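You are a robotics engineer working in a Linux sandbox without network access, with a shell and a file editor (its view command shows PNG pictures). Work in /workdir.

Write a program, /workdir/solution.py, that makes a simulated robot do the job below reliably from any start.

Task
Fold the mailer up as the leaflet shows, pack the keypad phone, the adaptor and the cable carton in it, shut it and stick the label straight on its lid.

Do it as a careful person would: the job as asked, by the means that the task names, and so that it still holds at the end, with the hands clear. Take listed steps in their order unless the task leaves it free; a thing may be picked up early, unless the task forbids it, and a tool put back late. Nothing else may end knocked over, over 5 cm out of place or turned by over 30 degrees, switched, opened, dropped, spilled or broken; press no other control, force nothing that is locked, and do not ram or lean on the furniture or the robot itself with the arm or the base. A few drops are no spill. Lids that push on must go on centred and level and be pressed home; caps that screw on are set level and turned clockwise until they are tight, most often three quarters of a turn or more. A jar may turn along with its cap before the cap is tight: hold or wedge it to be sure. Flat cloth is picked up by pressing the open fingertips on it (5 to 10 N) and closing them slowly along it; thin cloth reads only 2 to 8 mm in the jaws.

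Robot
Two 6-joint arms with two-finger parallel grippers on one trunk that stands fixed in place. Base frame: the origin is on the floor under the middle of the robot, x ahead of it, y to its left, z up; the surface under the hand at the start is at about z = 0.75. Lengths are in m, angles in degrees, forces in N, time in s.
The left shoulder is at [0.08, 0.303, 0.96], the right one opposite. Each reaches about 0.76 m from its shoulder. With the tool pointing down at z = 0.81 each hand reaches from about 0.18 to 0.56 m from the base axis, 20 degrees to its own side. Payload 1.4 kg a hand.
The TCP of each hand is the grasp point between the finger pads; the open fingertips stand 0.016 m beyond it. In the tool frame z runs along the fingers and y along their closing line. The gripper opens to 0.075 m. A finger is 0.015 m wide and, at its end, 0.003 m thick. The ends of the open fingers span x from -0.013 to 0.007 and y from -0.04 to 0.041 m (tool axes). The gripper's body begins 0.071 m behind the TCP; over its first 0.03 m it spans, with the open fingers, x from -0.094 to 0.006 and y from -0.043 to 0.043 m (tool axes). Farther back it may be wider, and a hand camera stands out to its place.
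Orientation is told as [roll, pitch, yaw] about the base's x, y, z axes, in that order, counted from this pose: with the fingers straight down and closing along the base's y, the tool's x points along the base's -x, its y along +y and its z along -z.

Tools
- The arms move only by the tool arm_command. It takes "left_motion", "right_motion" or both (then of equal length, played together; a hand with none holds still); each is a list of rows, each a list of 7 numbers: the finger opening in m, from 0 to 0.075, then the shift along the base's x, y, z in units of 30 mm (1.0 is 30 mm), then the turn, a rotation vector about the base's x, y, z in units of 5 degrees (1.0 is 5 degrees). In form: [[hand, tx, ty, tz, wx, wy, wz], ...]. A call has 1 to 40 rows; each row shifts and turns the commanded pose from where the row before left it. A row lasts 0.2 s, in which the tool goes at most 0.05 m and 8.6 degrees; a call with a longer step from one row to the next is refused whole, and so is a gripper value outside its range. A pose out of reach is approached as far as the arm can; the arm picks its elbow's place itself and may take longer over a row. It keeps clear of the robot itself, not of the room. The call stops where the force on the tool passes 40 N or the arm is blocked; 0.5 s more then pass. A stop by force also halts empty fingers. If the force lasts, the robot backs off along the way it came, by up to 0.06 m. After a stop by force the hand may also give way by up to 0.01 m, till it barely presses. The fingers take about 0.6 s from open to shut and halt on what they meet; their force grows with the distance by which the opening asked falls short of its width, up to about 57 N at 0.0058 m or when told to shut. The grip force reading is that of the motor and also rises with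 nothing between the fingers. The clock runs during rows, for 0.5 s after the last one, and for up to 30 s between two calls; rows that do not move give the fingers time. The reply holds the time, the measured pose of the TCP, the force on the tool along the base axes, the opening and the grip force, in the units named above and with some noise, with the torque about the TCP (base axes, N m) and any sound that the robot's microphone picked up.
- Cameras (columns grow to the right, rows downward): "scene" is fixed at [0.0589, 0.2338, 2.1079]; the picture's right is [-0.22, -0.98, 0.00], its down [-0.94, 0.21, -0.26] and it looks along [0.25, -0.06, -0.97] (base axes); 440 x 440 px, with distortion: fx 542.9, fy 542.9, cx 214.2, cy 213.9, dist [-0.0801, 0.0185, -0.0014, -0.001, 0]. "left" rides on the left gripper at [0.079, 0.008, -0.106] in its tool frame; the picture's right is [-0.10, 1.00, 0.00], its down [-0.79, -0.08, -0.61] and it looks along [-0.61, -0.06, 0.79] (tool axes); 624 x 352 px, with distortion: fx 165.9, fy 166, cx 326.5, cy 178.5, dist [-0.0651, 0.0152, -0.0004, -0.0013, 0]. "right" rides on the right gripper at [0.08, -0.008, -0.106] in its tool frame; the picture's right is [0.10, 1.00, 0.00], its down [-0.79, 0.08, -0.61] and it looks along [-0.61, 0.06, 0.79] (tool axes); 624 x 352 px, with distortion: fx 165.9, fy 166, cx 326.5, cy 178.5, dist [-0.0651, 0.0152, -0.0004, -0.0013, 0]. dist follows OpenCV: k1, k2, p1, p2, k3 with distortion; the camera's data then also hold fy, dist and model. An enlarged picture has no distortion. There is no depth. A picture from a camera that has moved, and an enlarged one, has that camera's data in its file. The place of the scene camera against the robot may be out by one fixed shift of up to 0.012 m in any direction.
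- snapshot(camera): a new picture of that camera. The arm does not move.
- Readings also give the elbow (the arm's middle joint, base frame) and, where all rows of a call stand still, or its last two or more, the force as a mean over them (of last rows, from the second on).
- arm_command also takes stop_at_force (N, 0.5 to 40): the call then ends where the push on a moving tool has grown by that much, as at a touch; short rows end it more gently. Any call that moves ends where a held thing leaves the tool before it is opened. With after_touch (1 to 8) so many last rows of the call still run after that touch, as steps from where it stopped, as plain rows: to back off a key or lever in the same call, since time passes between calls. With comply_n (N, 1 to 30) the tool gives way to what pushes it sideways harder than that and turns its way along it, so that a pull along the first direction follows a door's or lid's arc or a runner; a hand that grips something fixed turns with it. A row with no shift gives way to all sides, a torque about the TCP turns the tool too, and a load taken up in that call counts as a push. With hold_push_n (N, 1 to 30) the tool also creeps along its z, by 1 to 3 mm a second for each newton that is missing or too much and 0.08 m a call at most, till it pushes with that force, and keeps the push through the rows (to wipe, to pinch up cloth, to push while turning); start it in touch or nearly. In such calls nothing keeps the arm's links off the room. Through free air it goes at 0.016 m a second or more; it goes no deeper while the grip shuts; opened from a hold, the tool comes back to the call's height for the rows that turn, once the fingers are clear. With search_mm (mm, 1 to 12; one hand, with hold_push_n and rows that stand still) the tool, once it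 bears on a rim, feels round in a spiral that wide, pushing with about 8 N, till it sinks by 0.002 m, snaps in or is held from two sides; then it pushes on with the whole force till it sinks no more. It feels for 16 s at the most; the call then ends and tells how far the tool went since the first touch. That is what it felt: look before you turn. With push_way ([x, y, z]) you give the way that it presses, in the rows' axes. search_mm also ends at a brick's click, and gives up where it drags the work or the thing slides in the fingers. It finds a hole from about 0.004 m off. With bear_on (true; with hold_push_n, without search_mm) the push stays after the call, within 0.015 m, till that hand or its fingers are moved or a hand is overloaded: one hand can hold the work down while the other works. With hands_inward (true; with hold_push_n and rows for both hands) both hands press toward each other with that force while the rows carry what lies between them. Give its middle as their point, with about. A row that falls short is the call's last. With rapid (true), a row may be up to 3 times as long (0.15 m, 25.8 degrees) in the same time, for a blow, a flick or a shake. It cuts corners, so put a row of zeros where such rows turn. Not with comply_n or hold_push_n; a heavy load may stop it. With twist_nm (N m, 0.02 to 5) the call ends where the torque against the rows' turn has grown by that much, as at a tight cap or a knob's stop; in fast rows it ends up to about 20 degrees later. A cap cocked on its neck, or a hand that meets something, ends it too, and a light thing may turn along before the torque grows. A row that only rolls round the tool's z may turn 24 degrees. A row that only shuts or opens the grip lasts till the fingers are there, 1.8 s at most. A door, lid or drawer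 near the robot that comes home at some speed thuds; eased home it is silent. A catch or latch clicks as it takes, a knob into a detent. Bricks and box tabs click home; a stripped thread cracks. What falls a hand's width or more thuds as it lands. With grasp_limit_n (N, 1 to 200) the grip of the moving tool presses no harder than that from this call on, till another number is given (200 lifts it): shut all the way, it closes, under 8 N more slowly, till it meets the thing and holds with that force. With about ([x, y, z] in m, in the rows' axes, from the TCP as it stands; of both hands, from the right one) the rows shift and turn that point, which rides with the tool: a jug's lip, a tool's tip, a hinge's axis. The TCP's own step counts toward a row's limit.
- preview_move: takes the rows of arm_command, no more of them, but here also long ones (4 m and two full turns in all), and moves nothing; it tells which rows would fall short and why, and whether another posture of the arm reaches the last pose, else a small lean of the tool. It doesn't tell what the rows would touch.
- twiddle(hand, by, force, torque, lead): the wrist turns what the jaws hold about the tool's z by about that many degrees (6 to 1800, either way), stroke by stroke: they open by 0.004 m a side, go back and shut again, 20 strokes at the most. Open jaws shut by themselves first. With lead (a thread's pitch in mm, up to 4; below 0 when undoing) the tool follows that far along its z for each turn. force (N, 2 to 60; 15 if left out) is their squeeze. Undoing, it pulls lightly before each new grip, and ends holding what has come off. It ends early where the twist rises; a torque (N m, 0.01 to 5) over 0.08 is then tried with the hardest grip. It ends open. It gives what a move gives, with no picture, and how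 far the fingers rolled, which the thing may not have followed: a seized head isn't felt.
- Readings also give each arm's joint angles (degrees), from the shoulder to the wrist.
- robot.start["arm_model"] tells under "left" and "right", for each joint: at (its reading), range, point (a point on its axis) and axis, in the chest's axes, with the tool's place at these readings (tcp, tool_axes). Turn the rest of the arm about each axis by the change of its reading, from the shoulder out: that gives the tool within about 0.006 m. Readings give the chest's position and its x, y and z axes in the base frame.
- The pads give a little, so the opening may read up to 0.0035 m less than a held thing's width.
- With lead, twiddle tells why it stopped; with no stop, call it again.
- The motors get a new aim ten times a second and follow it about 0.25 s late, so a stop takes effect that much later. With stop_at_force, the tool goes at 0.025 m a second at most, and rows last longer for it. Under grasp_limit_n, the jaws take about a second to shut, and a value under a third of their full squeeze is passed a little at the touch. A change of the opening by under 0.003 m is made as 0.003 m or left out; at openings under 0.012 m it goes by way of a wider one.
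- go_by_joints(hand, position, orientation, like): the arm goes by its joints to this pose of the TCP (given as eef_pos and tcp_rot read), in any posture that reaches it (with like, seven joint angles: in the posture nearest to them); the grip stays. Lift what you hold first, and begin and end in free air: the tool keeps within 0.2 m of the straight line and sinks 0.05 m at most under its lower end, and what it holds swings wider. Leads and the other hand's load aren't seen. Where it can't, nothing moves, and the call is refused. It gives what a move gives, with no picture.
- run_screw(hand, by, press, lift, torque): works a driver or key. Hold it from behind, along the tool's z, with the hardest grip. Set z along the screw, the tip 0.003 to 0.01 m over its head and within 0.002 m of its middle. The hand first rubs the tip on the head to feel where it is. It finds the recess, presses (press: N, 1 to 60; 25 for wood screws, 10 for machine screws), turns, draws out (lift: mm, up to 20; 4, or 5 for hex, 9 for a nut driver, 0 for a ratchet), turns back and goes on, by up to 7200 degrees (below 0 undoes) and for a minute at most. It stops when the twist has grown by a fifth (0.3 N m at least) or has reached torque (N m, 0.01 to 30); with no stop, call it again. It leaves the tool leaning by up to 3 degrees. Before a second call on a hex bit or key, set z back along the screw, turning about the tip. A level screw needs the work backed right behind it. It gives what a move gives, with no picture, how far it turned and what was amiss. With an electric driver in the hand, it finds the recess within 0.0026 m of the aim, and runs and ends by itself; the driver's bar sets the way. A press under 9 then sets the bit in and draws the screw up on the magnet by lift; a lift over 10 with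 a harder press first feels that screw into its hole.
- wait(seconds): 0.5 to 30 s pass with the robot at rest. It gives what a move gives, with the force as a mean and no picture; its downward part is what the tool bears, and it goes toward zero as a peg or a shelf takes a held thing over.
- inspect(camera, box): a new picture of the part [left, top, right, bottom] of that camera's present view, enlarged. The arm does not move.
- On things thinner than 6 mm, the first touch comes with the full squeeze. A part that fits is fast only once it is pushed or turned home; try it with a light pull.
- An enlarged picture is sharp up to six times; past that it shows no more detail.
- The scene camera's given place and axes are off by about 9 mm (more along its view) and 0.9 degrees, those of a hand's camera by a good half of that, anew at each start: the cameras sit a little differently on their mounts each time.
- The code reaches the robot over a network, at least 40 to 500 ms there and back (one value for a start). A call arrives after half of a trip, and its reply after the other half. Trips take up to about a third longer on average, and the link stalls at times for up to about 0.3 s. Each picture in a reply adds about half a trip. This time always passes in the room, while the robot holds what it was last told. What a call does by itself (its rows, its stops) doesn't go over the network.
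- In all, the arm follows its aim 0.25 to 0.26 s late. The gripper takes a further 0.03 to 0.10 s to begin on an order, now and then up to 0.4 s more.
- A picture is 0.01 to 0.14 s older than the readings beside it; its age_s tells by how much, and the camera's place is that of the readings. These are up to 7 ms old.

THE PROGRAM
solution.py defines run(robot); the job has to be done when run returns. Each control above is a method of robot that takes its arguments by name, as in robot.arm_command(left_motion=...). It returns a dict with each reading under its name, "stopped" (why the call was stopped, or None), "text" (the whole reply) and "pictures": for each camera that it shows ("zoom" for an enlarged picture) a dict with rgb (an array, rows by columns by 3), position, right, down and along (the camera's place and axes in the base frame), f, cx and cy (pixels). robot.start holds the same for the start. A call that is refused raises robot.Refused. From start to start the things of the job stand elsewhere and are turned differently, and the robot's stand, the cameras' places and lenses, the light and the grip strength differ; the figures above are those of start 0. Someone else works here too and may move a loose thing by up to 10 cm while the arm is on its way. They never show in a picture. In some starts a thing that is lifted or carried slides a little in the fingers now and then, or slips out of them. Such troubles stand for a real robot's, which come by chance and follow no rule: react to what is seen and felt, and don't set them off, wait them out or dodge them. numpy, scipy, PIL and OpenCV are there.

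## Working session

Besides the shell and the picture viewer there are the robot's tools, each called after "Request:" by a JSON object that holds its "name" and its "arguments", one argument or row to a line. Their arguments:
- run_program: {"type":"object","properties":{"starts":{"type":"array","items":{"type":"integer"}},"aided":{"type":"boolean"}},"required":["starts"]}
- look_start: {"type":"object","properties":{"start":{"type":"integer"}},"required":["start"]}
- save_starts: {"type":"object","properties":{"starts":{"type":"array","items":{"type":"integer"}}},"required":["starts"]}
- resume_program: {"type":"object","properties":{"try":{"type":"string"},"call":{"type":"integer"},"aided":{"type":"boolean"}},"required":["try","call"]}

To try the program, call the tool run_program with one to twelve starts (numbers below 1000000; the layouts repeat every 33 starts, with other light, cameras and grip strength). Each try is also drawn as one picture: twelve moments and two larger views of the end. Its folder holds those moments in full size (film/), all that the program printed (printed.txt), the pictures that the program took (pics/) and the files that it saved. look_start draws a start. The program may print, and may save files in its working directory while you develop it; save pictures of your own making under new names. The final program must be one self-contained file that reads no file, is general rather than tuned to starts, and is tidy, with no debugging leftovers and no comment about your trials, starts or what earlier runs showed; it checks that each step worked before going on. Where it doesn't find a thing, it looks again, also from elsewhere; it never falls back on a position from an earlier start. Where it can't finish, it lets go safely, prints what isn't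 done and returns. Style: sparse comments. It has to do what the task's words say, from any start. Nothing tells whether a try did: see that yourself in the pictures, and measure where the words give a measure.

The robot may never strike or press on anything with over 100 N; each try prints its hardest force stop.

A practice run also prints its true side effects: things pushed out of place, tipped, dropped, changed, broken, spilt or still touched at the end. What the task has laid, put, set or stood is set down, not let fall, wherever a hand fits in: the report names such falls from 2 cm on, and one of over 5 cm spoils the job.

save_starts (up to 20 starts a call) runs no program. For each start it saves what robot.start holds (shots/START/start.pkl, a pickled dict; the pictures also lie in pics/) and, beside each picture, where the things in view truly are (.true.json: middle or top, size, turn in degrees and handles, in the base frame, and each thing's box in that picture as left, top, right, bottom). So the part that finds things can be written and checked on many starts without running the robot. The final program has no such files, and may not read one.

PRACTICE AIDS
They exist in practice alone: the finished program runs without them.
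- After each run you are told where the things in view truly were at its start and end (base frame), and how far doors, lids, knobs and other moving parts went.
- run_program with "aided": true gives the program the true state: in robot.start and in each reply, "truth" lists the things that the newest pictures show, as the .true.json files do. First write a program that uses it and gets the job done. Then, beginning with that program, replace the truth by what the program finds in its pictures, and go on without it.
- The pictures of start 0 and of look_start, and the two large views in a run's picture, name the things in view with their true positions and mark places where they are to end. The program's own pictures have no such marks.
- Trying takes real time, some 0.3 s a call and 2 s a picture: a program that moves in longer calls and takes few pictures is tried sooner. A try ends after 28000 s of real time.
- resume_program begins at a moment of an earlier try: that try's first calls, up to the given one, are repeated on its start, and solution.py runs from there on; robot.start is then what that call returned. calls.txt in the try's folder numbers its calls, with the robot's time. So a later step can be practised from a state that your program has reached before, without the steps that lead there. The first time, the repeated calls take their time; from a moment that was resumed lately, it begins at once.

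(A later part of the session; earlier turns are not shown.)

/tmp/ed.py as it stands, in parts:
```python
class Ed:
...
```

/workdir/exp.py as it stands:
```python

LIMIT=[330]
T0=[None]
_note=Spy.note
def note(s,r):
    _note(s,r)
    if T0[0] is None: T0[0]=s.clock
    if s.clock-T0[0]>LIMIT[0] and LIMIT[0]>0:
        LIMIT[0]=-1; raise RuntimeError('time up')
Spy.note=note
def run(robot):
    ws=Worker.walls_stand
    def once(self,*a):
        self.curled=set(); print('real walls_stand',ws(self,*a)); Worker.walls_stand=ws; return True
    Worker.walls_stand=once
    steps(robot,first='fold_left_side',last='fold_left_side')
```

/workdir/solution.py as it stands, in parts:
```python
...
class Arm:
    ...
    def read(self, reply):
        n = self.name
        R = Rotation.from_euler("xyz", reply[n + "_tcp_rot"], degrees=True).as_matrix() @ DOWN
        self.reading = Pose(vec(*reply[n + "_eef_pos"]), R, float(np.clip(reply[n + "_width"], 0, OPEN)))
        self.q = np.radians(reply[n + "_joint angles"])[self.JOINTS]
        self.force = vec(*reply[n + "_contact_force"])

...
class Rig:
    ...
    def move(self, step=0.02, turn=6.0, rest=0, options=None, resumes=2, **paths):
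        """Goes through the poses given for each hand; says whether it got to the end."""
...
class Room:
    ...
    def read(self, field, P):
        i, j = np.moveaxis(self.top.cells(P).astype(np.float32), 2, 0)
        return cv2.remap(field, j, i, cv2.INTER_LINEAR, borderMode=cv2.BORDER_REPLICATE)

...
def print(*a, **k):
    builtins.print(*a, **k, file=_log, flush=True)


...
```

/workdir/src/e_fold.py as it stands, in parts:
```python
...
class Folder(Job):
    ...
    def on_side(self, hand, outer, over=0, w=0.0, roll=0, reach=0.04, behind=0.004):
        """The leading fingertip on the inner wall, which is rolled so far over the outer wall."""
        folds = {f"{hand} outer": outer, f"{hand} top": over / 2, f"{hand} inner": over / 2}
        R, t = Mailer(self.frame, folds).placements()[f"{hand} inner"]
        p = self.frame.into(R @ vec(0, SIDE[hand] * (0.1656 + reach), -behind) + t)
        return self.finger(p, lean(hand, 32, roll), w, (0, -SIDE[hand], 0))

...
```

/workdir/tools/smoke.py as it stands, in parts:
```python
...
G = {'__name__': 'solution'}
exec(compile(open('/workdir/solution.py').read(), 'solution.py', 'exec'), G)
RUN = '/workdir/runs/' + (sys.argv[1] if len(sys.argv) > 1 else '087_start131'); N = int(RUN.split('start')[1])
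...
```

```bash
cd /workdir; ls -l --time-style=full-iso runs/105_start1020 | head -8; ls -l --time-style=full-iso runs/105_start1020/pics | sed -n '2p;$p'; ls -ld --time-style=full-iso runs/099_start100[01] runs/100_start101[23] runs/104_start1020; grep -vE "^   \.measure|~park|rejoin" runs/105_start1020/log.txt | cut -c1-150 | sed -n '1,4p;44,215p'
```

```text
total 6868
-rw-r--r-- 1 agent agent   11595 1970-01-01 00:00:00.000000000 +0000 calls.txt
drwxr-xr-x 2 agent agent    4096 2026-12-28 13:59:47.539604830 +0000 film
-rw-r--r-- 1 agent agent 1184778 1970-01-01 00:00:00.000000000 +0000 film.png
-rw-r--r-- 1 agent agent   22949 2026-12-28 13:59:03.659603473 +0000 log.txt
-rw-r--r-- 1 agent agent  297573 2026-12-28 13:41:48.794164941 +0000 meas_298.pkl
-rw-r--r-- 1 agent agent  302050 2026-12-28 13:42:43.790051089 +0000 meas_311.pkl
-rw-r--r-- 1 agent agent  297640 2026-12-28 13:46:20.791063729 +0000 meas_363.pkl
-rw-r--r-- 1 agent agent    197 1970-01-01 00:00:00.000000000 +0000 338_zoom.json
-rw-r--r-- 1 agent agent 304760 1970-01-01 00:00:00.000000000 +0000 536_zoom.png
drwxr-xr-x 2 agent agent 4096 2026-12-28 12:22:55.483425127 +0000 runs/099_start1000
drwxr-xr-x 2 agent agent 4096 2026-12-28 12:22:55.475425127 +0000 runs/099_start1001
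drwxr-xr-x 2 agent agent 4096 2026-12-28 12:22:58.195425211 +0000 runs/100_start1012
drwxr-xr-x 2 agent agent 4096 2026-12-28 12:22:58.191425211 +0000 runs/100_start1013
drwxr-xr-x 4 agent agent 4096 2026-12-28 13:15:30.767522685 +0000 runs/104_start1020
   track [404.  22.] -0.0 {} True
298 seen m[-9 -1 2] 0 bw=76 fw=87 lbe=89 lfe=88 rfe=89
299 straddle_+1 R[-18 -89 103] F[1 -1 0] w36 m[-9 -1 2] 0 bw=76 fw=87 lbe=89 lfe=88 rbe=82 rfe=89
300 follow+5 R[2 -90 74] F[-2 -2 -1] w36 m[-9 -1 2] 0 fw=87 lbe=89 lfe=88 rbe=82 rfe=89
335 roll_side+20 L[2 94 10] F[3 -3 0] w8 g60 m[-7 -1 1] -0 fw=88 lbe=90 lfe=90 liw=124 low=90 lwt=55 rbe=90 rfe=90
336 roll_side+23 L[2 93 10] F[0 -1 8] w10 g10 m[-7 -1 1] -0 fw=89 lbe=90 lfe=90 liw=122 low=90 lwt=56 rbe=89 rfe=90
337 roll_side+24 L[-3 96 2] F[-1 0 21] w10 g10 m[-7 -1 1] -0 fw=89 lbe=90 lfe=90 liw=122 low=90 lwt=56 rbe=89 rfe=90
338 roll_side+25 L[1 94 5] F[-1 -1 14] w8 g60 m[-7 -1 1] -0 fw=89 lbe=90 lfe=90 liw=122 low=90 lwt=57 rbe=89 rfe=90
339 roll_side+26 L[1 94 5] F[-1 -1 13] w8 g60 m[-7 -1 1] -0 lbe=90 lfe=90 liw=122 low=90 lwt=57 rbe=89 rfe=89
340 roll_side+19 L[4 91 12] F[1 -2 -2] w40 m[-7 -1 2] -0 fw=89 lbe=89 lfe=90 liw=113 low=90 lwt=48 rbe=89 rfe=89
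341 roll_side+20 L[1 94 10] F[1 -2 2] w8 g60 m[-8 -1 1] -0 fw=89 lbe=90 lfe=90 liw=124 low=90 lwt=56 rbe=89 rfe=89
342 roll_side+23 L[0 94 9] F[0 -1 8] w9 g11 m[-8 -1 1] -0 fw=89 lbe=90 lfe=90 liw=121 low=90 lwt=58 rbe=89 rfe=89
343 roll_side+24 L[-4 97 2] F[-1 0 24] w9 g4 m[-8 -1 1] -0 fw=89 lbe=90 lfe=90 liw=121 low=90 lwt=59 rbe=89 rfe=89
344 roll_side+25 L[0 94 5] F[-1 -1 15] w8 g60 m[-8 -1 1] -0 fw=89 lbe=90 lfe=90 liw=121 low=90 lwt=59 rbe=89 rfe=89
345 roll_side+26 L[0 94 5] F[0 -2 13] w8 g60 m[-8 -1 1] -0 fw=90 lbe=90 lfe=90 liw=121 low=90 lwt=59 rbe=89 rfe=89
   .roll_side False
346 release+2 L[2 93 6] F[-2 1 0] w8 g60 m[-8 -1 1] -0 fw=90 lbe=90 lfe=90 liw=121 low=90 lwt=59 rbe=89 rfe=89
347 release+3 L[3 93 8] F[-1 -1 -1] w26 m[-7 -1 1] -0 fw=90 lbe=90 lfe=90 liw=118 low=90 lwt=53 rbe=89 rfe=89
348 let_go+3 L[-47 96 102] F[1 1 -1] w25 m[-8 -1 2] -0 fw=90 lfe=90 liw=74 low=52 lwt=36 rbe=89 rfe=89
350 flatten_s+5 L[-18 67 135] F[0 0 0] w0 m[-8 -1 1] -0 bw=80 fw=90 liw=74 lwt=36 rbe=89 rfe=89
351 follow+5 L[-3 67 67] F[-1 0 1] w0 m[-8 -1 1] -0 fw=90 lbe=86 lfe=90 liw=74 low=52 lwt=36 rbe=89 rfe=89
352 follow+5 L[-1 104 73] F[1 -2 0] w0 m[-8 -1 1] -0 lbe=86 lfe=90 liw=73 low=31 lwt=34 rbe=89 rfe=89
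353 follow+5 L[3 122 49] F[0 -1 2] w0 m[-8 -1 1] -0 lbe=86 lfe=90 liw=78 low=11 lwt=34 rbe=89 rfe=89
354 follow+5 L[8 147 37] F[1 -1 3] w0 m[-8 -1 1] -0 lbe=86 lfe=90 liw=71 lwt=25 rbe=89 rfe=89
355 follow+5 L[-2 174 16] F[-1 -3 3] w0 m[-8 -1 1] -0 lbe=86 lfe=90 liw=38 lwt=9 rbe=89 rfe=89
356 follow+5 L[-1 198 6] F[-1 -2 2] w0 m[-8 -1 1] -0 fw=90 lfe=90 liw=3 lwt=-3 rbe=89 rfe=89
357 flatten_s+8 L[-2 199 5] F[-2 -1 13] w0 m[-8 -1 1] -0 fw=90 lfe=90 liw=3 lwt=-3 rbe=89 rfe=89
358 let_go+3 L[-3 202 93] F[0 -1 -1] w0 m[-8 -1 1] -0 bw=80 fw=90 liw=24 lwt=10 rbe=89 rfe=89
359 release+2 R[8 -92 9] F[-2 -1 -1] w2 g60 m[-7 0 2] -0 bw=80 fw=90 liw=24 lwt=10 rbe=89 rfe=89
360 release+3 R[9 -91 12] F[0 0 -1] w26 m[-6 0 1] 1 bw=76 fw=49 liw=24 low=12 lwt=10 rbe=82 rfe=89
361 let_go+3 R[-37 -90 110] F[0 0 -1] w26 m[-6 0 1] 1 fw=49 lfe=90 liw=24 low=12 lwt=10 rbe=82 rfe=89
   track [407.  22.] 0.9 {'back': 77} True
363 seen m[-10 0 1] 0 liw=24
   .see_front False 49.3
364 take_fron+10 R[-81 -38 121] F[-1 -1 1] w75 m[-10 0 1] 0 bw=76 fw=49 lfe=90 rbe=82 rfe=89
365 follow+5 R[-82 -37 70] F[0 0 1] w75 m[-10 0 1] 0 bw=76 fw=49 lfe=90 rbe=82 rfe=89
366 follow+5 R[-84 -39 70] F[2 1 1] w75 m[-10 0 1] 0 bw=76 fw=49 lfe=90 rbe=82 rfe=89
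367 take_fron+13 R[-75 -41 28] F[-1 -1 1] w30 m[-10 0 1] 0 bw=76 fw=49 lbe=86 lfe=90 rbe=82 rfe=89
368 take_fron+14 R[-73 -40 30] F[-1 1 0] w2 g60 m[-9 0 2] 0 bw=74 fw=54 lbe=86 lfe=90 rbe=82 rfe=89
369 stand_fro+1 R[-58 -43 34] F[-1 0 12] w2 g60 m[-8 2 1] -1 bw=73 fw=83 lfe=90 rbe=82 rfe=89
   track [407.  24.] -0.0 {'back': 73} True
370 seen m[-8 0 1] 0 bw=73 fw=83 lfe=90 rbe=82 rfe=89
   .carry True
371 stand_fro+1 R[-56 -45 34] F[0 -2 12] w2 g60 m[-8 0 1] 0 bw=73 fw=86 lfe=90 rbe=82 rfe=89
372 straddle_+1 L[-22 96 95] F[-2 2 1] w36 m[-8 0 1] 0 fw=86 lbe=86 lfe=90 liw=24 low=13 lwt=10 rbe=82 rfe=89
373 follow+5 L[-3 96 65] F[-3 0 0] w36 m[-8 0 1] 0 fw=86 lbe=86 lfe=90 liw=24 low=13 lwt=10 rbe=82 rfe=89
374 follow+5 L[0 93 71] F[-1 0 -2] w36 m[-8 0 1] 0 fw=86 lbe=86 lfe=90 liw=24 low=13 lwt=10 rbe=82 rfe=89
375 follow+5 L[9 94 19] F[-1 0 2] w36 m[-8 0 1] 0 bw=73 fw=86 lbe=86 lfe=90 liw=24 low=13 lwt=10 rbe=82 rfe=89
376 follow+5 L[9 95 19] F[1 -1 0] w36 m[-8 0 1] 0 bw=73 fw=86 lbe=86 lfe=90 liw=24 low=13 lwt=10 rbe=82 rfe=89
377 follow+5 L[9 94 19] F[1 0 0] w36 m[-8 0 1] 0 bw=73 fw=86 lbe=86 lfe=90 liw=24 low=13 lwt=10 rbe=82 rfe=89
378 follow+5 L[9 94 19] F[1 0 0] w36 m[-8 0 1] 0 bw=73 fw=86 lbe=86 lfe=90 liw=24 low=13 lwt=10 rbe=82 rfe=89
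379 clamp_ear+16 L[8 94 20] F[2 0 1] w3 g9 m[-8 0 1] 0 bw=73 fw=86 lbe=90 lfe=89 liw=24 low=13 lwt=10 rbe=82 rfe=89
381 clamp_ear+24 L[6 92 17] F[-1 0 7] w3 g10 m[-8 0 1] 0 bw=74 fw=86 lbe=91 lfe=90 liw=24 low=13 lwt=10 rbe=82 rfe=89
382 clamp_ear+25 R[-56 -45 35] F[-1 -2 12] w2 g60 m[-8 0 1] 0 bw=80 fw=87 lbe=89 lfe=88 liw=24 low=13 lwt=10 rbe=82 rfe=89
384 clamp_ear+24 L[3 92 10] F[2 -1 5] w3 g6 m[-8 0 1] 0 bw=82 fw=87 lbe=90 lfe=90 liw=24 low=13 lwt=10 rbe=82 rfe=89
385 clamp_ear+25 R[-56 -45 35] F[-2 -3 12] w2 g60 m[-8 0 1] 0 bw=86 fw=87 lbe=90 lfe=90 liw=24 low=13 lwt=10 rbe=82 rfe=89
387 clamp_ear+26 L[3 93 8] F[0 1 1] w3 g6 m[-8 0 1] 0 bw=86 fw=87 lbe=90 lfe=90 liw=24 low=13 lwt=10 rbe=82 rfe=89
388 clamp_ear+29 L[4 94 7] F[1 -1 0] w2 g60 m[-8 0 1] 0 bw=86 fw=87 lbe=90 lfe=90 liw=24 low=13 lwt=10 rbe=82 rfe=89
389 clamp_ear+32 L[2 95 5] F[0 -2 16] w2 g60 m[-8 0 1] 0 bw=86 fw=87 lbe=89 lfe=89 liw=24 low=13 lwt=10 rbe=82 rfe=89
390 release+2 R[-54 -42 38] F[2 5 -5] w2 g60 m[-8 0 2] 0 t1 bw=86 fw=87 lbe=89 lfe=89 liw=24 low=13 lwt=10 rbe=82 rfe=89
391 release+3 R[-62 -43 38] F[1 0 -1] w26 m[-8 0 3] 0 t1 bw=87 fw=87 lbe=89 lfe=89 liw=24 low=13 lwt=10 rbe=82 rfe=89
392 let_go+3 R[-55 -87 133] F[0 1 -2] w26 m[-8 0 3] 0 t1 bw=87 fw=87 lbe=89 lfe=89 liw=24 low=13 lwt=10 rfe=89
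   track [407.  24.] 0.7 {'back': 87} True
394 seen m[-8 1 3] -1 t1 bw=87 fw=87 lbe=89 lfe=89 liw=24 low=13 lwt=10 rfe=89
   .see_front True 87.0
   .front_stands True 87.0 {'left': 0.0, 'right': 0.003}
   .see_folds right back ear 80/82 right front ear 85/89
   .see_folds right back ear 80/82 right front ear 85/89
395 straddle_+1 R[-14 -91 103] F[-2 -3 0] w36 m[-8 1 3] -1 t1 bw=87 fw=87 lbe=89 lfe=89 liw=24 low=13 lwt=10 rbe=82 rfe=89
396 follow+5 R[4 -90 73] F[-2 -1 1] w36 m[-8 1 3] -1 t1 fw=87 lbe=89 lfe=89 liw=24 low=13 lwt=10 rbe=82 rfe=89
397 follow+5 R[4 -91 72] F[-1 1 0] w36 m[-8 1 3] -1 t1 lbe=89 lfe=89 liw=24 low=13 lwt=10 rbe=82 rfe=89
398 follow+5 R[11 -92 13] F[0 0 2] w36 m[-8 1 3] -1 t1 lbe=89 lfe=89 liw=24 low=13 lwt=10 rbe=82 rfe=89
399 take_ears+2 R[10 -93 11] F[0 1 0] w2 g60 m[-8 1 3] -1 t1 lbe=89 lfe=89 liw=24 low=13 lwt=10 rbe=88 rfe=88
400 take_ears+3 R[8 -94 7] F[0 0 12] w2 g60 m[-8 1 1] -1 lbe=89 lfe=89 liw=24 low=13 lwt=10 rbe=88 rfe=88
401 release+2 L[6 94 8] F[1 -1 1] w2 g60 m[-8 1 2] -1 lbe=89 lfe=89 liw=24 low=13 lwt=10 rbe=88 rfe=88
402 release+3 L[9 92 11] F[1 -1 -1] w27 m[-8 1 1] -1 lbe=86 lfe=89 liw=24 low=12 lwt=10 rbe=88 rfe=88
403 let_go+3 L[-46 96 99] F[2 0 -2] w27 m[-8 1 1] -1 bw=87 fw=87 lfe=89 rbe=89 rfe=88
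   track [408.  24.] -0.1 {'back': 87} True
405 seen m[-9 0 1] 0 bw=87 fw=87 lfe=89 rbe=89 rfe=89
   .carry True
   .see_front True 87.1
   .front_stands True 87.1 {'left': 0.0, 'right': 0.003}
406 raise_sid+10 L[-4 253 95] F[0 0 1] w0 m[-9 0 2] 0 bw=87 fw=87 liw=24 lwt=10 rbe=89 rfe=89
407 raise_sid+11 R[10 -95 13] F[1 1 -1] w2 g60 m[-8 -3 21] -1 t9 bw=87 fw=87 liw=24 lwt=10 rbe=89 rfe=89 riw=2 row=5 rwt=2
408 raise_sid+13 L[-4 172 40] F[2 2 -1] w0 m[-8 -4 21] -1 t9 fw=87 lfe=89 liw=24 low=12 lwt=10 rbe=89 rfe=89 riw=2 row=5 rwt=2
409 raise_sid+14 R[6 -96 7] F[0 -2 16] w2 g60 m[-9 -4 1] -1 lbe=86 lfe=89 liw=28 low=20 lwt=12 rbe=89 rfe=89
410 follow+5 L[-3 156 55] F[2 1 0] w0 m[-9 -4 1] -1 lbe=86 lfe=89 liw=34 low=33 lwt=16 rbe=89 rfe=89
411 follow+5 L[2 134 75] F[1 0 -1] w0 m[-9 -4 1] -1 lbe=86 lfe=89 liw=44 low=46 lwt=22 rbe=89 rfe=89
412 follow+5 L[0 111 83] F[1 1 0] w0 m[-9 -4 1] -1 lbe=86 lfe=89 liw=49 low=59 lwt=25 rbe=89 rfe=89
413 follow+5 L[2 84 85] F[-1 1 -2] w0 m[-9 -4 1] -1 lbe=87 lfe=89 liw=57 low=70 lwt=30 rbe=89 rfe=89
   .raise_side True
414 follow+5 L[4 74 85] F[-2 2 1] w0 m[-9 -4 1] -1 lbe=86 lfe=89 liw=62 low=68 lwt=32 rbe=89 rfe=89
415 follow+5 L[3 81 79] F[-3 1 0] w30 m[-9 -4 1] -1 lbe=86 lfe=89 liw=72 low=60 lwt=35 rbe=89 rfe=89
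416 follow+5 L[3 87 74] F[-1 3 1] w60 m[-9 -4 1] -1 lbe=86 lfe=89 liw=68 low=42 lwt=33 rbe=89 rfe=89
417 follow+5 L[2 84 59] F[0 1 4] w68 m[-9 -4 1] -1 lbe=83 lfe=89 liw=83 low=34 lwt=42 rbe=89 rfe=89
418 follow+5 L[1 94 39] F[0 1 2] w65 m[-9 -4 1] -1 lbe=83 lfe=89 liw=97 low=16 lwt=48 rbe=89 rfe=89
419 follow+5 L[0 89 41] F[2 1 1] w65 m[-9 -4 1] -1 lbe=87 lfe=89 liw=99 low=18 lwt=49 rbe=90 rfe=89
420 roll_side+14 L[1 97 13] F[1 -1 2] w55 m[-9 -4 1] -1 lbe=86 lfe=89 liw=124 lwt=52 rbe=90 rfe=89
421 roll_side+20 L[3 99 10] F[0 -1 3] w2 g60 m[-8 0 1] -2 lbe=85 lfe=86 liw=126 low=6 lwt=46 rbe=88 rfe=88
   .roll_side False
422 release+2 L[4 98 11] F[1 -2 -3] w2 g59 m[-8 0 2] -2 lbe=85 lfe=86 liw=125 low=6 lwt=45 rbe=88 rfe=88
423 release+3 L[11 91 19] F[0 -1 0] w26 m[-7 1 1] -2 fw=87 lbe=83 lfe=86 liw=112 low=4 lwt=33 rbe=88 rfe=87
424 let_go+3 L[-47 97 110] F[1 0 -1] w26 m[-7 1 1] -2 bw=87 fw=87 lfe=86 liw=68 rbe=88 rfe=87
426 flatten_s+5 L[-19 63 139] F[-2 3 -1] w0 m[-7 1 1] -2 bw=87 fw=87 rbe=88 rfe=87
427 follow+5 L[-2 66 67] F[-1 0 1] w0 m[-7 1 1] -2 fw=87 lbe=83 lfe=86 liw=68 low=13 rbe=88 rfe=87
428 follow+5 L[0 105 72] F[2 -2 -1] w0 m[-7 1 1] -2 lbe=83 lfe=86 liw=68 low=13 lwt=20 rbe=88 rfe=87
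429 follow+5 L[0 123 47] F[-1 1 2] w0 m[-7 1 1] -2 lbe=83 lfe=86 liw=68 low=13 lwt=20 rbe=88 rfe=87
430 follow+5 L[1 151 32] F[0 -1 0] w0 m[-7 1 1] -2 lbe=83 lfe=86 liw=60 low=11 lwt=15 rbe=88 rfe=87
431 follow+5 L[1 175 19] F[0 0 2] w0 m[-7 1 1] -2 lbe=83 lfe=86 liw=47 lwt=7 rbe=88 rfe=87
432 follow+5 L[3 200 9] F[-1 -1 2] w0 m[-7 1 1] -2 fw=87 lfe=86 liw=6 lwt=-2 rbe=88 rfe=87
433 flatten_s+8 L[1 201 5] F[-1 0 13] w0 m[-7 1 1] -2 fw=87 lfe=86 liw=2 lwt=-3 rbe=88 rfe=87
434 let_go+3 L[-3 203 94] F[0 0 -1] w0 m[-7 1 1] -2 bw=87 fw=87 liw=25 lwt=9 rbe=88 rfe=87
435 release+2 R[10 -90 10] F[-1 -1 -1] w2 g60 m[-4 1 3] -2 bw=87 fw=87 liw=25 lwt=9 rbe=88 rfe=87
436 release+3 R[14 -88 14] F[1 1 -1] w26 m[-3 2 1] -2 bw=76 fw=49 liw=25 lwt=9 rbe=82 rfe=87
437 let_go+3 R[-36 -89 110] F[1 1 -1] w26 m[-3 2 1] -2 lbe=83 lfe=86 liw=25 low=12 lwt=9 rbe=82 rfe=87
   track [415.  27.] -1.8 {'back': 76} True
439 seen m[-10 -2 1] -0 liw=25
   .see_front False 49.3
440 take_fron+10 R[-82 -39 122] F[0 0 0] w75 m[-10 -2 1] -0 bw=76 fw=49 lfe=86 rbe=82 rfe=87
441 follow+5 R[-83 -39 71] F[-1 0 1] w75 m[-10 -2 1] -0 bw=76 fw=49 lfe=86 rbe=82 rfe=87
442 take_fron+13 R[-73 -37 29] F[-2 -1 0] w30 m[-10 -2 1] -0 bw=76 fw=49 lbe=83 lfe=86 rbe=82 rfe=87
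443 take_fron+14 R[-72 -38 31] F[-1 1 -1] w2 g60 m[-9 -2 3] -0 t1 bw=72 fw=54 lbe=83 lfe=86 rbe=82 rfe=87
444 stand_fro+1 R[-53 -38 33] F[-2 0 11] w2 g60 m[-3 2 1] -1 bw=72 fw=82 lfe=86 rbe=82 rfe=87
445 carry+5 R[-61 -45 48] F[2 3 -1] w2 g60 m[-14 -6 8] 1 t7 bw=71 fw=75 lbe=83 lfe=86 rbe=82 rfe=87
446 follow+5 R[-61 -46 47] F[0 1 1] w2 g61 m[-14 -6 8] 1 t6 bw=71 fw=75 lbe=83 lfe=86 rbe=82 rfe=87
447 follow+5 R[-67 -48 43] F[-1 0 1] w2 g60 m[-19 -8 6] 2 t4 bw=71 fw=78 lfe=86 rbe=82 rfe=87
448 follow+5 R[-68 -47 42] F[1 1 0] w2 g60 m[-18 -9 5] 1 t4 bw=71 fw=78 lfe=86 rbe=82 rfe=87
449 follow+5 R[-70 -48 42] F[2 1 0] w2 g60 m[-20 -9 5] 1 t4 bw=71 fw=79 lfe=86 rbe=82 rfe=87
450 carry+8 R[-68 -52 33] F[-2 -1 18] w2 g60 m[-21 -10 1] 1 bw=71 fw=83 lfe=86 rbe=82 rfe=87
   track [401.  19.] -0.6 {'back': 71} True
451 seen m[-8 -1 1] -0 bw=71 fw=83 lfe=86 rbe=82 rfe=87
   .carry True
452 stand_bac+3 L[117 168 143] F[-5 -1 2] w0 m[-8 -1 1] -0 bw=71 fw=83 lbe=83 lfe=86 liw=25 rbe=82 rfe=87
453 stand_bac+4 L[52 80 120] F[3 1 0] w0 m[-8 -1 4] -0 t2 bw=92 fw=85 lbe=83 lfe=86 llwg=2 l=5 rbe=82 rfe=87
454 stand_bac+5 L[96 171 111] F[-3 -2 1] w0 m[-8 -1 1] -0 bw=76 fw=83 lbe=83 liw=25 llwg=2 lwt=10 rbe=82 rfe=87
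   track [403.  19.] -1.5 {'back': 77} True
456 seen m[-10 -1 1] 0 bw=76 fw=83 lbe=83 liw=25 llwg=2 lwt=10 rbe=82 rfe=87
457 stand_fro+1 R[-55 -42 33] F[-2 -4 14] w2 g60 m[-9 -1 1] 0 bw=76 fw=86 lbe=83 liw=25 llwg=2 lwt=10 rbe=82 rfe=87
458 straddle_+1 L[-22 96 93] F[0 0 0] w36 m[-9 -1 1] 0 fw=86 lbe=83 lfe=86 liw=25 llwg=2 low=12 lwt=10 rbe=82 rfe=87
459 follow+5 L[-4 97 65] F[-1 0 0] w36 m[-9 -1 1] 0 fw=86 lbe=83 lfe=86 liw=25 llwg=2 low=12 lwt=10 rbe=82 rfe=87
460 follow+5 L[-1 94 70] F[1 0 -2] w36 m[-9 -1 1] 0 fw=86 lbe=83 lfe=86 liw=25 llwg=2 low=12 lwt=10 rbe=82 rfe=87
461 follow+5 L[0 92 74] F[1 -1 -1] w36 m[-9 -1 1] 0 fw=86 lbe=83 lfe=86 liw=25 llwg=2 low=12 lwt=10 rbe=82 rfe=87
462 follow+5 L[0 92 71] F[-1 2 0] w36 m[-9 -1 1] 0 fw=86 lbe=83 lfe=86 liw=25 llwg=2 low=12 lwt=10 rbe=82 rfe=87
463 follow+5 L[10 96 19] F[0 -1 0] w36 m[-9 -1 1] 0 bw=76 fw=86 lbe=83 lfe=86 liw=25 low=12 lwt=10 rbe=82 rfe=87
464 follow+5 L[9 95 19] F[1 -1 -1] w36 m[-9 -1 1] 0 bw=76 fw=86 lbe=83 lfe=86 liw=25 low=12 lwt=10 rbe=82 rfe=87
465 follow+5 L[9 94 20] F[-1 1 -1] w36 m[-9 -1 1] 0 bw=76 fw=86 lbe=83 lfe=86 liw=25 low=12 lwt=10 rbe=82 rfe=87
466 follow+5 L[9 94 20] F[0 0 -1] w36 m[-9 -1 1] 0 bw=76 fw=86 lbe=83 lfe=86 liw=25 low=12 lwt=10 rbe=82 rfe=87
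467 clamp_ear+16 L[9 95 20] F[-1 1 0] w5 m[-9 -1 1] 0 bw=75 fw=86 lbe=88 lfe=87 liw=25 low=12 lwt=10 rbe=82 rfe=87
469 clamp_ear+24 L[5 93 15] F[1 -1 6] w3 g10 m[-9 -1 1] 0 bw=80 fw=86 lbe=89 lfe=89 liw=25 low=12 lwt=10 rbe=82 rfe=87
470 clamp_ear+25 R[-54 -42 33] F[-4 -5 15] w2 g60 m[-9 -1 1] 0 bw=82 fw=87 lbe=89 lfe=88 liw=25 low=12 lwt=10 rbe=82 rfe=87
472 clamp_ear+24 L[4 92 13] F[1 0 5] w3 g10 m[-9 -1 1] 0 bw=83 fw=87 lbe=90 lfe=89 liw=25 low=13 lwt=10 rbe=82 rfe=87
473 clamp_ear+25 R[-54 -41 33] F[-3 -3 14] w2 g59 m[-9 -1 1] 0 bw=86 fw=88 lbe=89 lfe=89 liw=25 low=13 lwt=10 rbe=82 rfe=87
475 clamp_ear+24 L[7 93 12] F[1 0 -3] w3 g6 m[-9 -1 2] 0 bw=86 fw=88 lbe=90 lfe=90 liw=25 low=13 lwt=10 rbe=82 rfe=87
476 clamp_ear+25 R[-54 -40 34] F[0 0 14] w2 g60 m[-9 -1 2] 0 t1 bw=85 fw=88 lbe=90 lfe=90 liw=25 low=13 lwt=10 rbe=82 rfe=87
478 clamp_ear+26 L[6 93 12] F[0 1 1] w3 g6 m[-9 -1 2] -0 t1 bw=85 fw=88 lbe=90 lfe=90 liw=25 low=13 lwt=10 rbe=82 rfe=87
479 clamp_ear+29 L[6 94 12] F[1 -1 2] w2 g60 m[-9 -1 2] 0 bw=85 fw=88 lbe=89 lfe=89 liw=25 low=13 lwt=10 rbe=82 rfe=87
480 clamp_ear+32 L[4 95 10] F[2 0 16] w2 g60 m[-9 -1 2] 0 bw=85 fw=88 lbe=89 lfe=88 liw=25 low=13 lwt=10 rbe=82 rfe=87
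481 release+2 R[-54 -38 37] F[2 3 -4] w2 g60 m[-9 -1 2] -0 t1 bw=85 fw=88 lbe=88 lfe=88 liw=25 low=13 lwt=10 rbe=82 rfe=87
482 release+3 R[-54 -38 36] F[0 -1 1] w27 m[-9 -1 3] -0 t1 bw=85 fw=88 lbe=88 lfe=88 liw=25 low=13 lwt=10 rbe=82 rfe=87
483 let_go+3 R[-57 -86 134] F[0 0 -1] w27 m[-9 -1 3] -0 t1 bw=85 fw=88 lbe=88 lfe=88 liw=25 low=13 lwt=10 rfe=87
   track [403.  19.] -1.2 {'back': 86} True
485 seen m[-9 -1 3] -1 t1 bw=85 fw=88 lbe=89 lfe=88 liw=25 low=13 lwt=10 rfe=87
   .see_front True 88.2
   .front_stands True 88.2 {'left': 0.0, 'right': 0.003}
   .see_folds right back ear 80/82 right front ear 85/87
   .see_folds right back ear 80/82 right front ear 85/87
486 straddle_+1 R[-17 -89 100] F[-3 -3 0] w36 m[-9 -1 3] -1 t1 bw=85 fw=88 lbe=89 lfe=88 liw=25 low=13 lwt=10 rbe=82 rfe=87
487 follow+5 R[4 -89 72] F[0 1 -1] w36 m[-9 -1 3] -1 t1 fw=88 lbe=89 lfe=88 liw=25 low=13 lwt=10 rbe=82 rfe=87
488 follow+5 R[4 -91 72] F[-2 -1 0] w36 m[-9 -1 3] -1 t1 lbe=89 lfe=88 liw=25 low=13 lwt=10 rbe=82 rfe=87
489 follow+5 R[9 -92 11] F[-2 0 1] w36 m[-9 -1 3] -1 t1 lbe=89 lfe=88 liw=25 low=13 lwt=10 rbe=82 rfe=87
490 take_ears+2 R[9 -93 10] F[-1 1 -1] w2 g60 m[-9 -1 3] -1 t1 lbe=89 lfe=88 liw=25 low=13 lwt=10 rbe=90 rfe=90
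491 take_ears+3 R[7 -94 7] F[-1 0 13] w2 g60 m[-9 -1 1] -1 lbe=88 lfe=88 liw=25 low=13 lwt=10 rbe=90 rfe=90
492 release+2 L[8 94 12] F[-1 -1 -1] w2 g60 m[-9 -1 1] -1 lbe=88 lfe=88 liw=25 low=13 lwt=10 rbe=90 rfe=90
493 release+3 L[9 92 13] F[0 0 -1] w26 m[-9 -1 1] -1 lbe=86 lfe=88 liw=25 low=13 lwt=10 rbe=90 rfe=90
#### FAIL fold_left_side ~~^^^^^^^^^^^^^^^^^^^^^^^^^^^^^^^^^^^^^^^^^^^^^^^^^^^^^^^^^^^^^^^^^^^^^
  File "solution.py", line 2656, in _logged
```

```bash
cd /workdir; python3 - <<'E'
exec(open('/workdir/tools/ed.py').read())
r=Ed('src/d_job.py')
r('''        self.curled = set()
''','')
r=Ed('src/e_fold.py')
r('''says whether it went up freely.

        A side that has been rolled before curls, and is pushed near the root of its inner wall.
        """
''','''says whether it went up freely."""
''')
r('''        over, reach = (48, 0.012) if hand in self.curled else (0, 0.04)
''','')
r('''        under = [self.on_side(hand, 16, roll=48, reach=0.048), self.on_side(hand, 26, over, roll=55, reach=reach + 0.004)]
        move(0.015, **{hand: [outside, *under]})
''','''        move(0.015, **{hand: [outside, self.on_side(hand, 16, roll=48, reach=0.048), self.on_side(hand, 26, roll=55, reach=0.044)]})
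''')
r('self.on_side(hand, a, over, roll=r, reach=reach) for a, r in','self.on_side(hand, a, roll=r) for a, r in')
r('''        if hand in self.curled:
            path[:4] = [self.on_side(hand, 92, *step) for step in ((60, 0, 14, 0.014), (75, 0.03, 6, 0.022), (92, 0.06, 0, 0.032))]
        self.curled.add(hand)
''','')
E
printf '\ndef run(robot): steps(robot)\n' > exp.py
./build.sh && timeout 130 python3 tools/smoke.py x_start151 2>&1 | tail -5
./build.sh final
grep -E "^#### [a-zA-Z]" /tmp/smoke_x_start151/log.txt | cut -c1-120 | tail -14
grep "real walls_stand" runs/105_start1020/log.txt
echo "--- leftovers:"; grep -nE "curled|SPY|truth|pickle|open\(|development" solution.py
python3 -c "import solution; print('imports ok', callable(solution.run))"; wc -l solution.py
diff /tmp/solution_100.py solution.py | grep -E '^[<>]' | cut -c1-165
```

```text
#### fold_left_side call 274 t=452 real 27
#### fold_right_side call 302 t=496 real 28
#### FAIL pack_all ile "solution.py", line 2786, in steps
exception in pack_all
calls 269 rows 1417 pics 45 sim t 521 real 32
#### survey call 18 t=30 real 1
#### g call 18 t=30 real 3
#### place_blank call 61 t=86 real 4
#### fold_ends call 137 t=219 real 13
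#### fold_left_ears call 176 t=287 real 17
#### fold_right_ears call 228 t=377 real 24
#### fold_left_side call 274 t=452 real 27
#### fold_right_side call 302 t=496 real 28
#### FAIL pack_all ile "solution.py", line 2786, in steps
real walls_stand False
--- leftovers:
imports ok True
2533 solution.py
<         self.low, self.tall, self.front = low, tall, front
>         self.low, self.front = low, front
>         self.tall = [(u0 + d, u1 - d, v0 + d, v1 - d) for u0, u1, v0, v1 in tall for d in (0, 0.04, 0.08) if min(u1 - u0, v1 - v0) > 2 * d]
<         self.rig.move(0.01, rest=1, **{hand: free.opened(w)})
>         self.rig.move(0.01, rest=1, **{hand: free.opened(np.clip(self.arm[hand].reading.w + 0.017, w, OPEN))})
<         """Rolls the inner wall over the ears and pushes its tabs home; says whether it had the side in hand."""
>         """Rolls the inner wall over the ears and pushes its tabs home; says whether they clicked."""
<         for attempt in range(4):
>         for attempt in range(3):
<                 break
<         else:
<             raise Trouble(f"the tabs of the {hand} wall did not click home")
<         self.mailer.folds |= rolled(hand)
<         return True
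>                 self.mailer.folds |= rolled(hand)
>                 return True
>         return False
<     def clamp_ears(self, hand):
<         """Takes both ears of one side in one light pinch, slides it down till the walls stand, and grips."""
<         def slid(mm, push):
<             return self.on_ears(hand, 0.012 - 0.001 * mm, 0.022 - 0.0013 * mm, push=push)
< 
<         move, slide = self.rig.move, 0.0
<         self.straddle_ears(hand, 0.012, 0.022)
<         for limit in (6, 7.5, 5):
<             move(1, rest=6, options={"grasp_limit_n": limit}, **{hand: slid(0, (0, 0, 0))})
<             if self.squeeze(hand) < 18:
>     def clamp_ears(self):
>         """Takes both left ears in one light pinch, slides it till the back wall stands, and grips.
> 
>         The right hand rocks the front wall meanwhile, so that the pinch does not stick.
>         """
>         def slid(far, push=(0, 0, 0)):
>             return self.on_ears("left", *(start + far * down)[::2], push=push)
> 
>         def gone():
>             return (self.frame.into(arm.actual.point()) - self.frame.into(slid(0).point())) @ down
> 
>         move, arm, start, down = self.rig.move, self.arm["left"], vec(0.012, 0, 0.022), unit(vec(-1, 0, -1.3))
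>         self.straddle_ears("left", *start[::2])
>         for attempt in range(4):
>             if attempt:
>                 move(1, rest=3, options={"grasp_limit_n": 200}, left=slid(0).opened(0.008))
>             move(1, rest=6, options={"grasp_limit_n": 6}, left=slid(0))
>             if self.squeeze("left") < 18:
<         for _ in range(7):
<             seen = self.mailer.folds["back"] = self.measure(("back",), 0.02)[1].folds["back"]
<             if seen > 84.6 or slide > 15:
>         for _ in range(9):
>             self.mailer.folds["back"] = self.measure(("back",), 0.02)[1].folds["back"]
>             lack = 85.8 - self.mailer.folds["back"]
>             if abs(lack) < 1.4 or gone() > 0.023:
<             slide += np.clip(0.6 * (86 - seen), 1, 3.5)
<             move(0.0015, **{hand: slid(slide, (-1, 0, -2))})
>             move(0.0015, left=slid(gone() + np.clip(0.0009 * lack, -0.0057, 0.0057), 2 * np.sign(lack) * down))
>             move(0.002, 2.5, right=[self.grip("right", a).pushing(-12 * UP) for a in (87 - 6 * np.sign(lack), 88)])
>         move(0.003, left=slid(gone(), -1.5 * UP))
>         far = gone()
<             move(0.003, rest=3, options={"grasp_limit_n": limit}, **{hand: self.arm[hand].aim})
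<             if self.squeeze(hand) > 35 and limit == 200:
>             move(0.003, rest=3, options={"grasp_limit_n": limit}, left=arm.aim)
>             if self.squeeze("left") > 35 and limit == 200:
<         move(0.003, **{hand: slid(slide, -min(12, 0.35 * self.squeeze(hand)) * UP)})
>         move(0.003, left=slid(far, -min(12, 0.35 * self.squeeze("left")) * UP))
<     def walls_stand(self, hand, within):
>     def walls_stand(self, hand, slack):
>         """Whether both end walls stand so that the inner wall passes between them and over their ears."""
<         if self.mailer.folds["back"] < 80:
>         back, front = self.mailer.folds["back"], self.relief.fold(self.mailer, "front", range(64, 97, 4))
>         if back < 80:
<         return abs(self.mailer.folds["back"] - 86) < within
>         return 82.5 - slack < back < 88.9 + slack / 2 and front > 78 - 3 * slack
<                 self.clamp_ears("left")
>                 self.clamp_ears()
<                     if self.walls_stand("left", 3.2 + attempt / 3):
>                     if self.walls_stand("left", attempt / 3):
<             if self.walls_stand("right", 3.5 + attempt / 2) and self.roll_in("left"):
>             if self.walls_stand("right", attempt / 2) and self.roll_in("left"):
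```

```bash
cd /workdir; grep -A14 "#### FAIL" /tmp/smoke_x_start151/log.txt | cut -c1-160 | head -18; grep -B14 "#### FAIL" /tmp/smoke_x_start151/log.txt | cut -c1-130 | head -14; grep -n "solution.py" tools/smoke.py
cp /tmp/smoke_x_start151/log.txt /tmp/smoke_new.txt
mkdir -p /tmp/old && (cat /tmp/solution_100.py dev.py; echo "STATE=''"; cat exp.py) > /tmp/old/solution.py
sed 's#/workdir/solution.py#/tmp/old/solution.py#' tools/smoke.py > /tmp/old/smoke.py
grep -c "/tmp/old/solution.py" /tmp/old/smoke.py && timeout 100 python3 /tmp/old/smoke.py x_start151 2>&1 | tail -3; grep -A14 "#### FAIL" /tmp/smoke_x_start151/log.txt | tail -6 | cut -c1-160; cat src/*.py | cmp - solution.py && echo final in place
```

```text
#### FAIL pack_all ile "solution.py", line 2786, in steps
    try: step()
         ~~~~^^
  File "solution.py", line 2456, in pack_all
    self.pack(thing)
    ~~~~~~~~~^^^^^^^
  File "solution.py", line 2674, in g
    r = f(self, *a, **k)
  File "solution.py", line 2171, in pack
    self.shift(thing, self.room.needed({"pack": self.frame.place}, []))
    ~~~~~~~~~~^^^^^^^^^^^^^^^^^^^^^^^^^^^^^^^^^^^^^^^^^^^^^^^^^^^^^^^^^
  File "solution.py", line 2049, in shift
    self.draw(thing)
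    ~~~~~~~~~^^^^^^^
  File "solution.py", line 2674, in g
310 follow+5 L[32 88 7] F[0 0 0] w6 g20
311 follow+5 L[43 74 31] F[0 0 0] w6 g20
312 carry+8 L[-18 117 -40] F[0 0 0] w6 g20
   .measure 0.04 (0.464 -0.036 -8) err - {'back': 89.0, 'lid': 2.6} [None, None, None]
   track [430. -50.] 5.0 {} True
313 seen
   .carry True
314 release+2 L[12 87 22] F[0 0 0] w6 g20
315 release+3 L[12 87 22] F[0 0 0] w26 g20
316 let_go+3 L[-42 89 117] F[0 0 0] w26 g20
   ~park l[ 1 -2  0]
   .measure 0.04 (0.464 -0.036 -8) err - {'back': 89.0, 'lid': 2.6} [None, None, None]
   track [430. -50.] 5.0 {} True
318 seen
1:"""Runs solution.py (dev build) against a kinematic fake robot: catches Python errors only."""
7:exec(compile(open('/workdir/solution.py').read(), 'solution.py', 'exec'), G)
1
#### FAIL pack_all ile "solution.py", line 2774, in steps
exception in pack_all
calls 270 rows 1408 pics 45 sim t 520 real 29
    self.shift(thing, self.room.needed({"pack": self.frame.place}, []))
    ~~~~~~~~~~^^^^^^^^^^^^^^^^^^^^^^^^^^^^^^^^^^^^^^^^^^^^^^^^^^^^^^^^^
  File "solution.py", line 2037, in shift
    self.draw(thing)
    ~~~~~~~~~^^^^^^^
  File "solution.py", line 2662, in g
final in place
```

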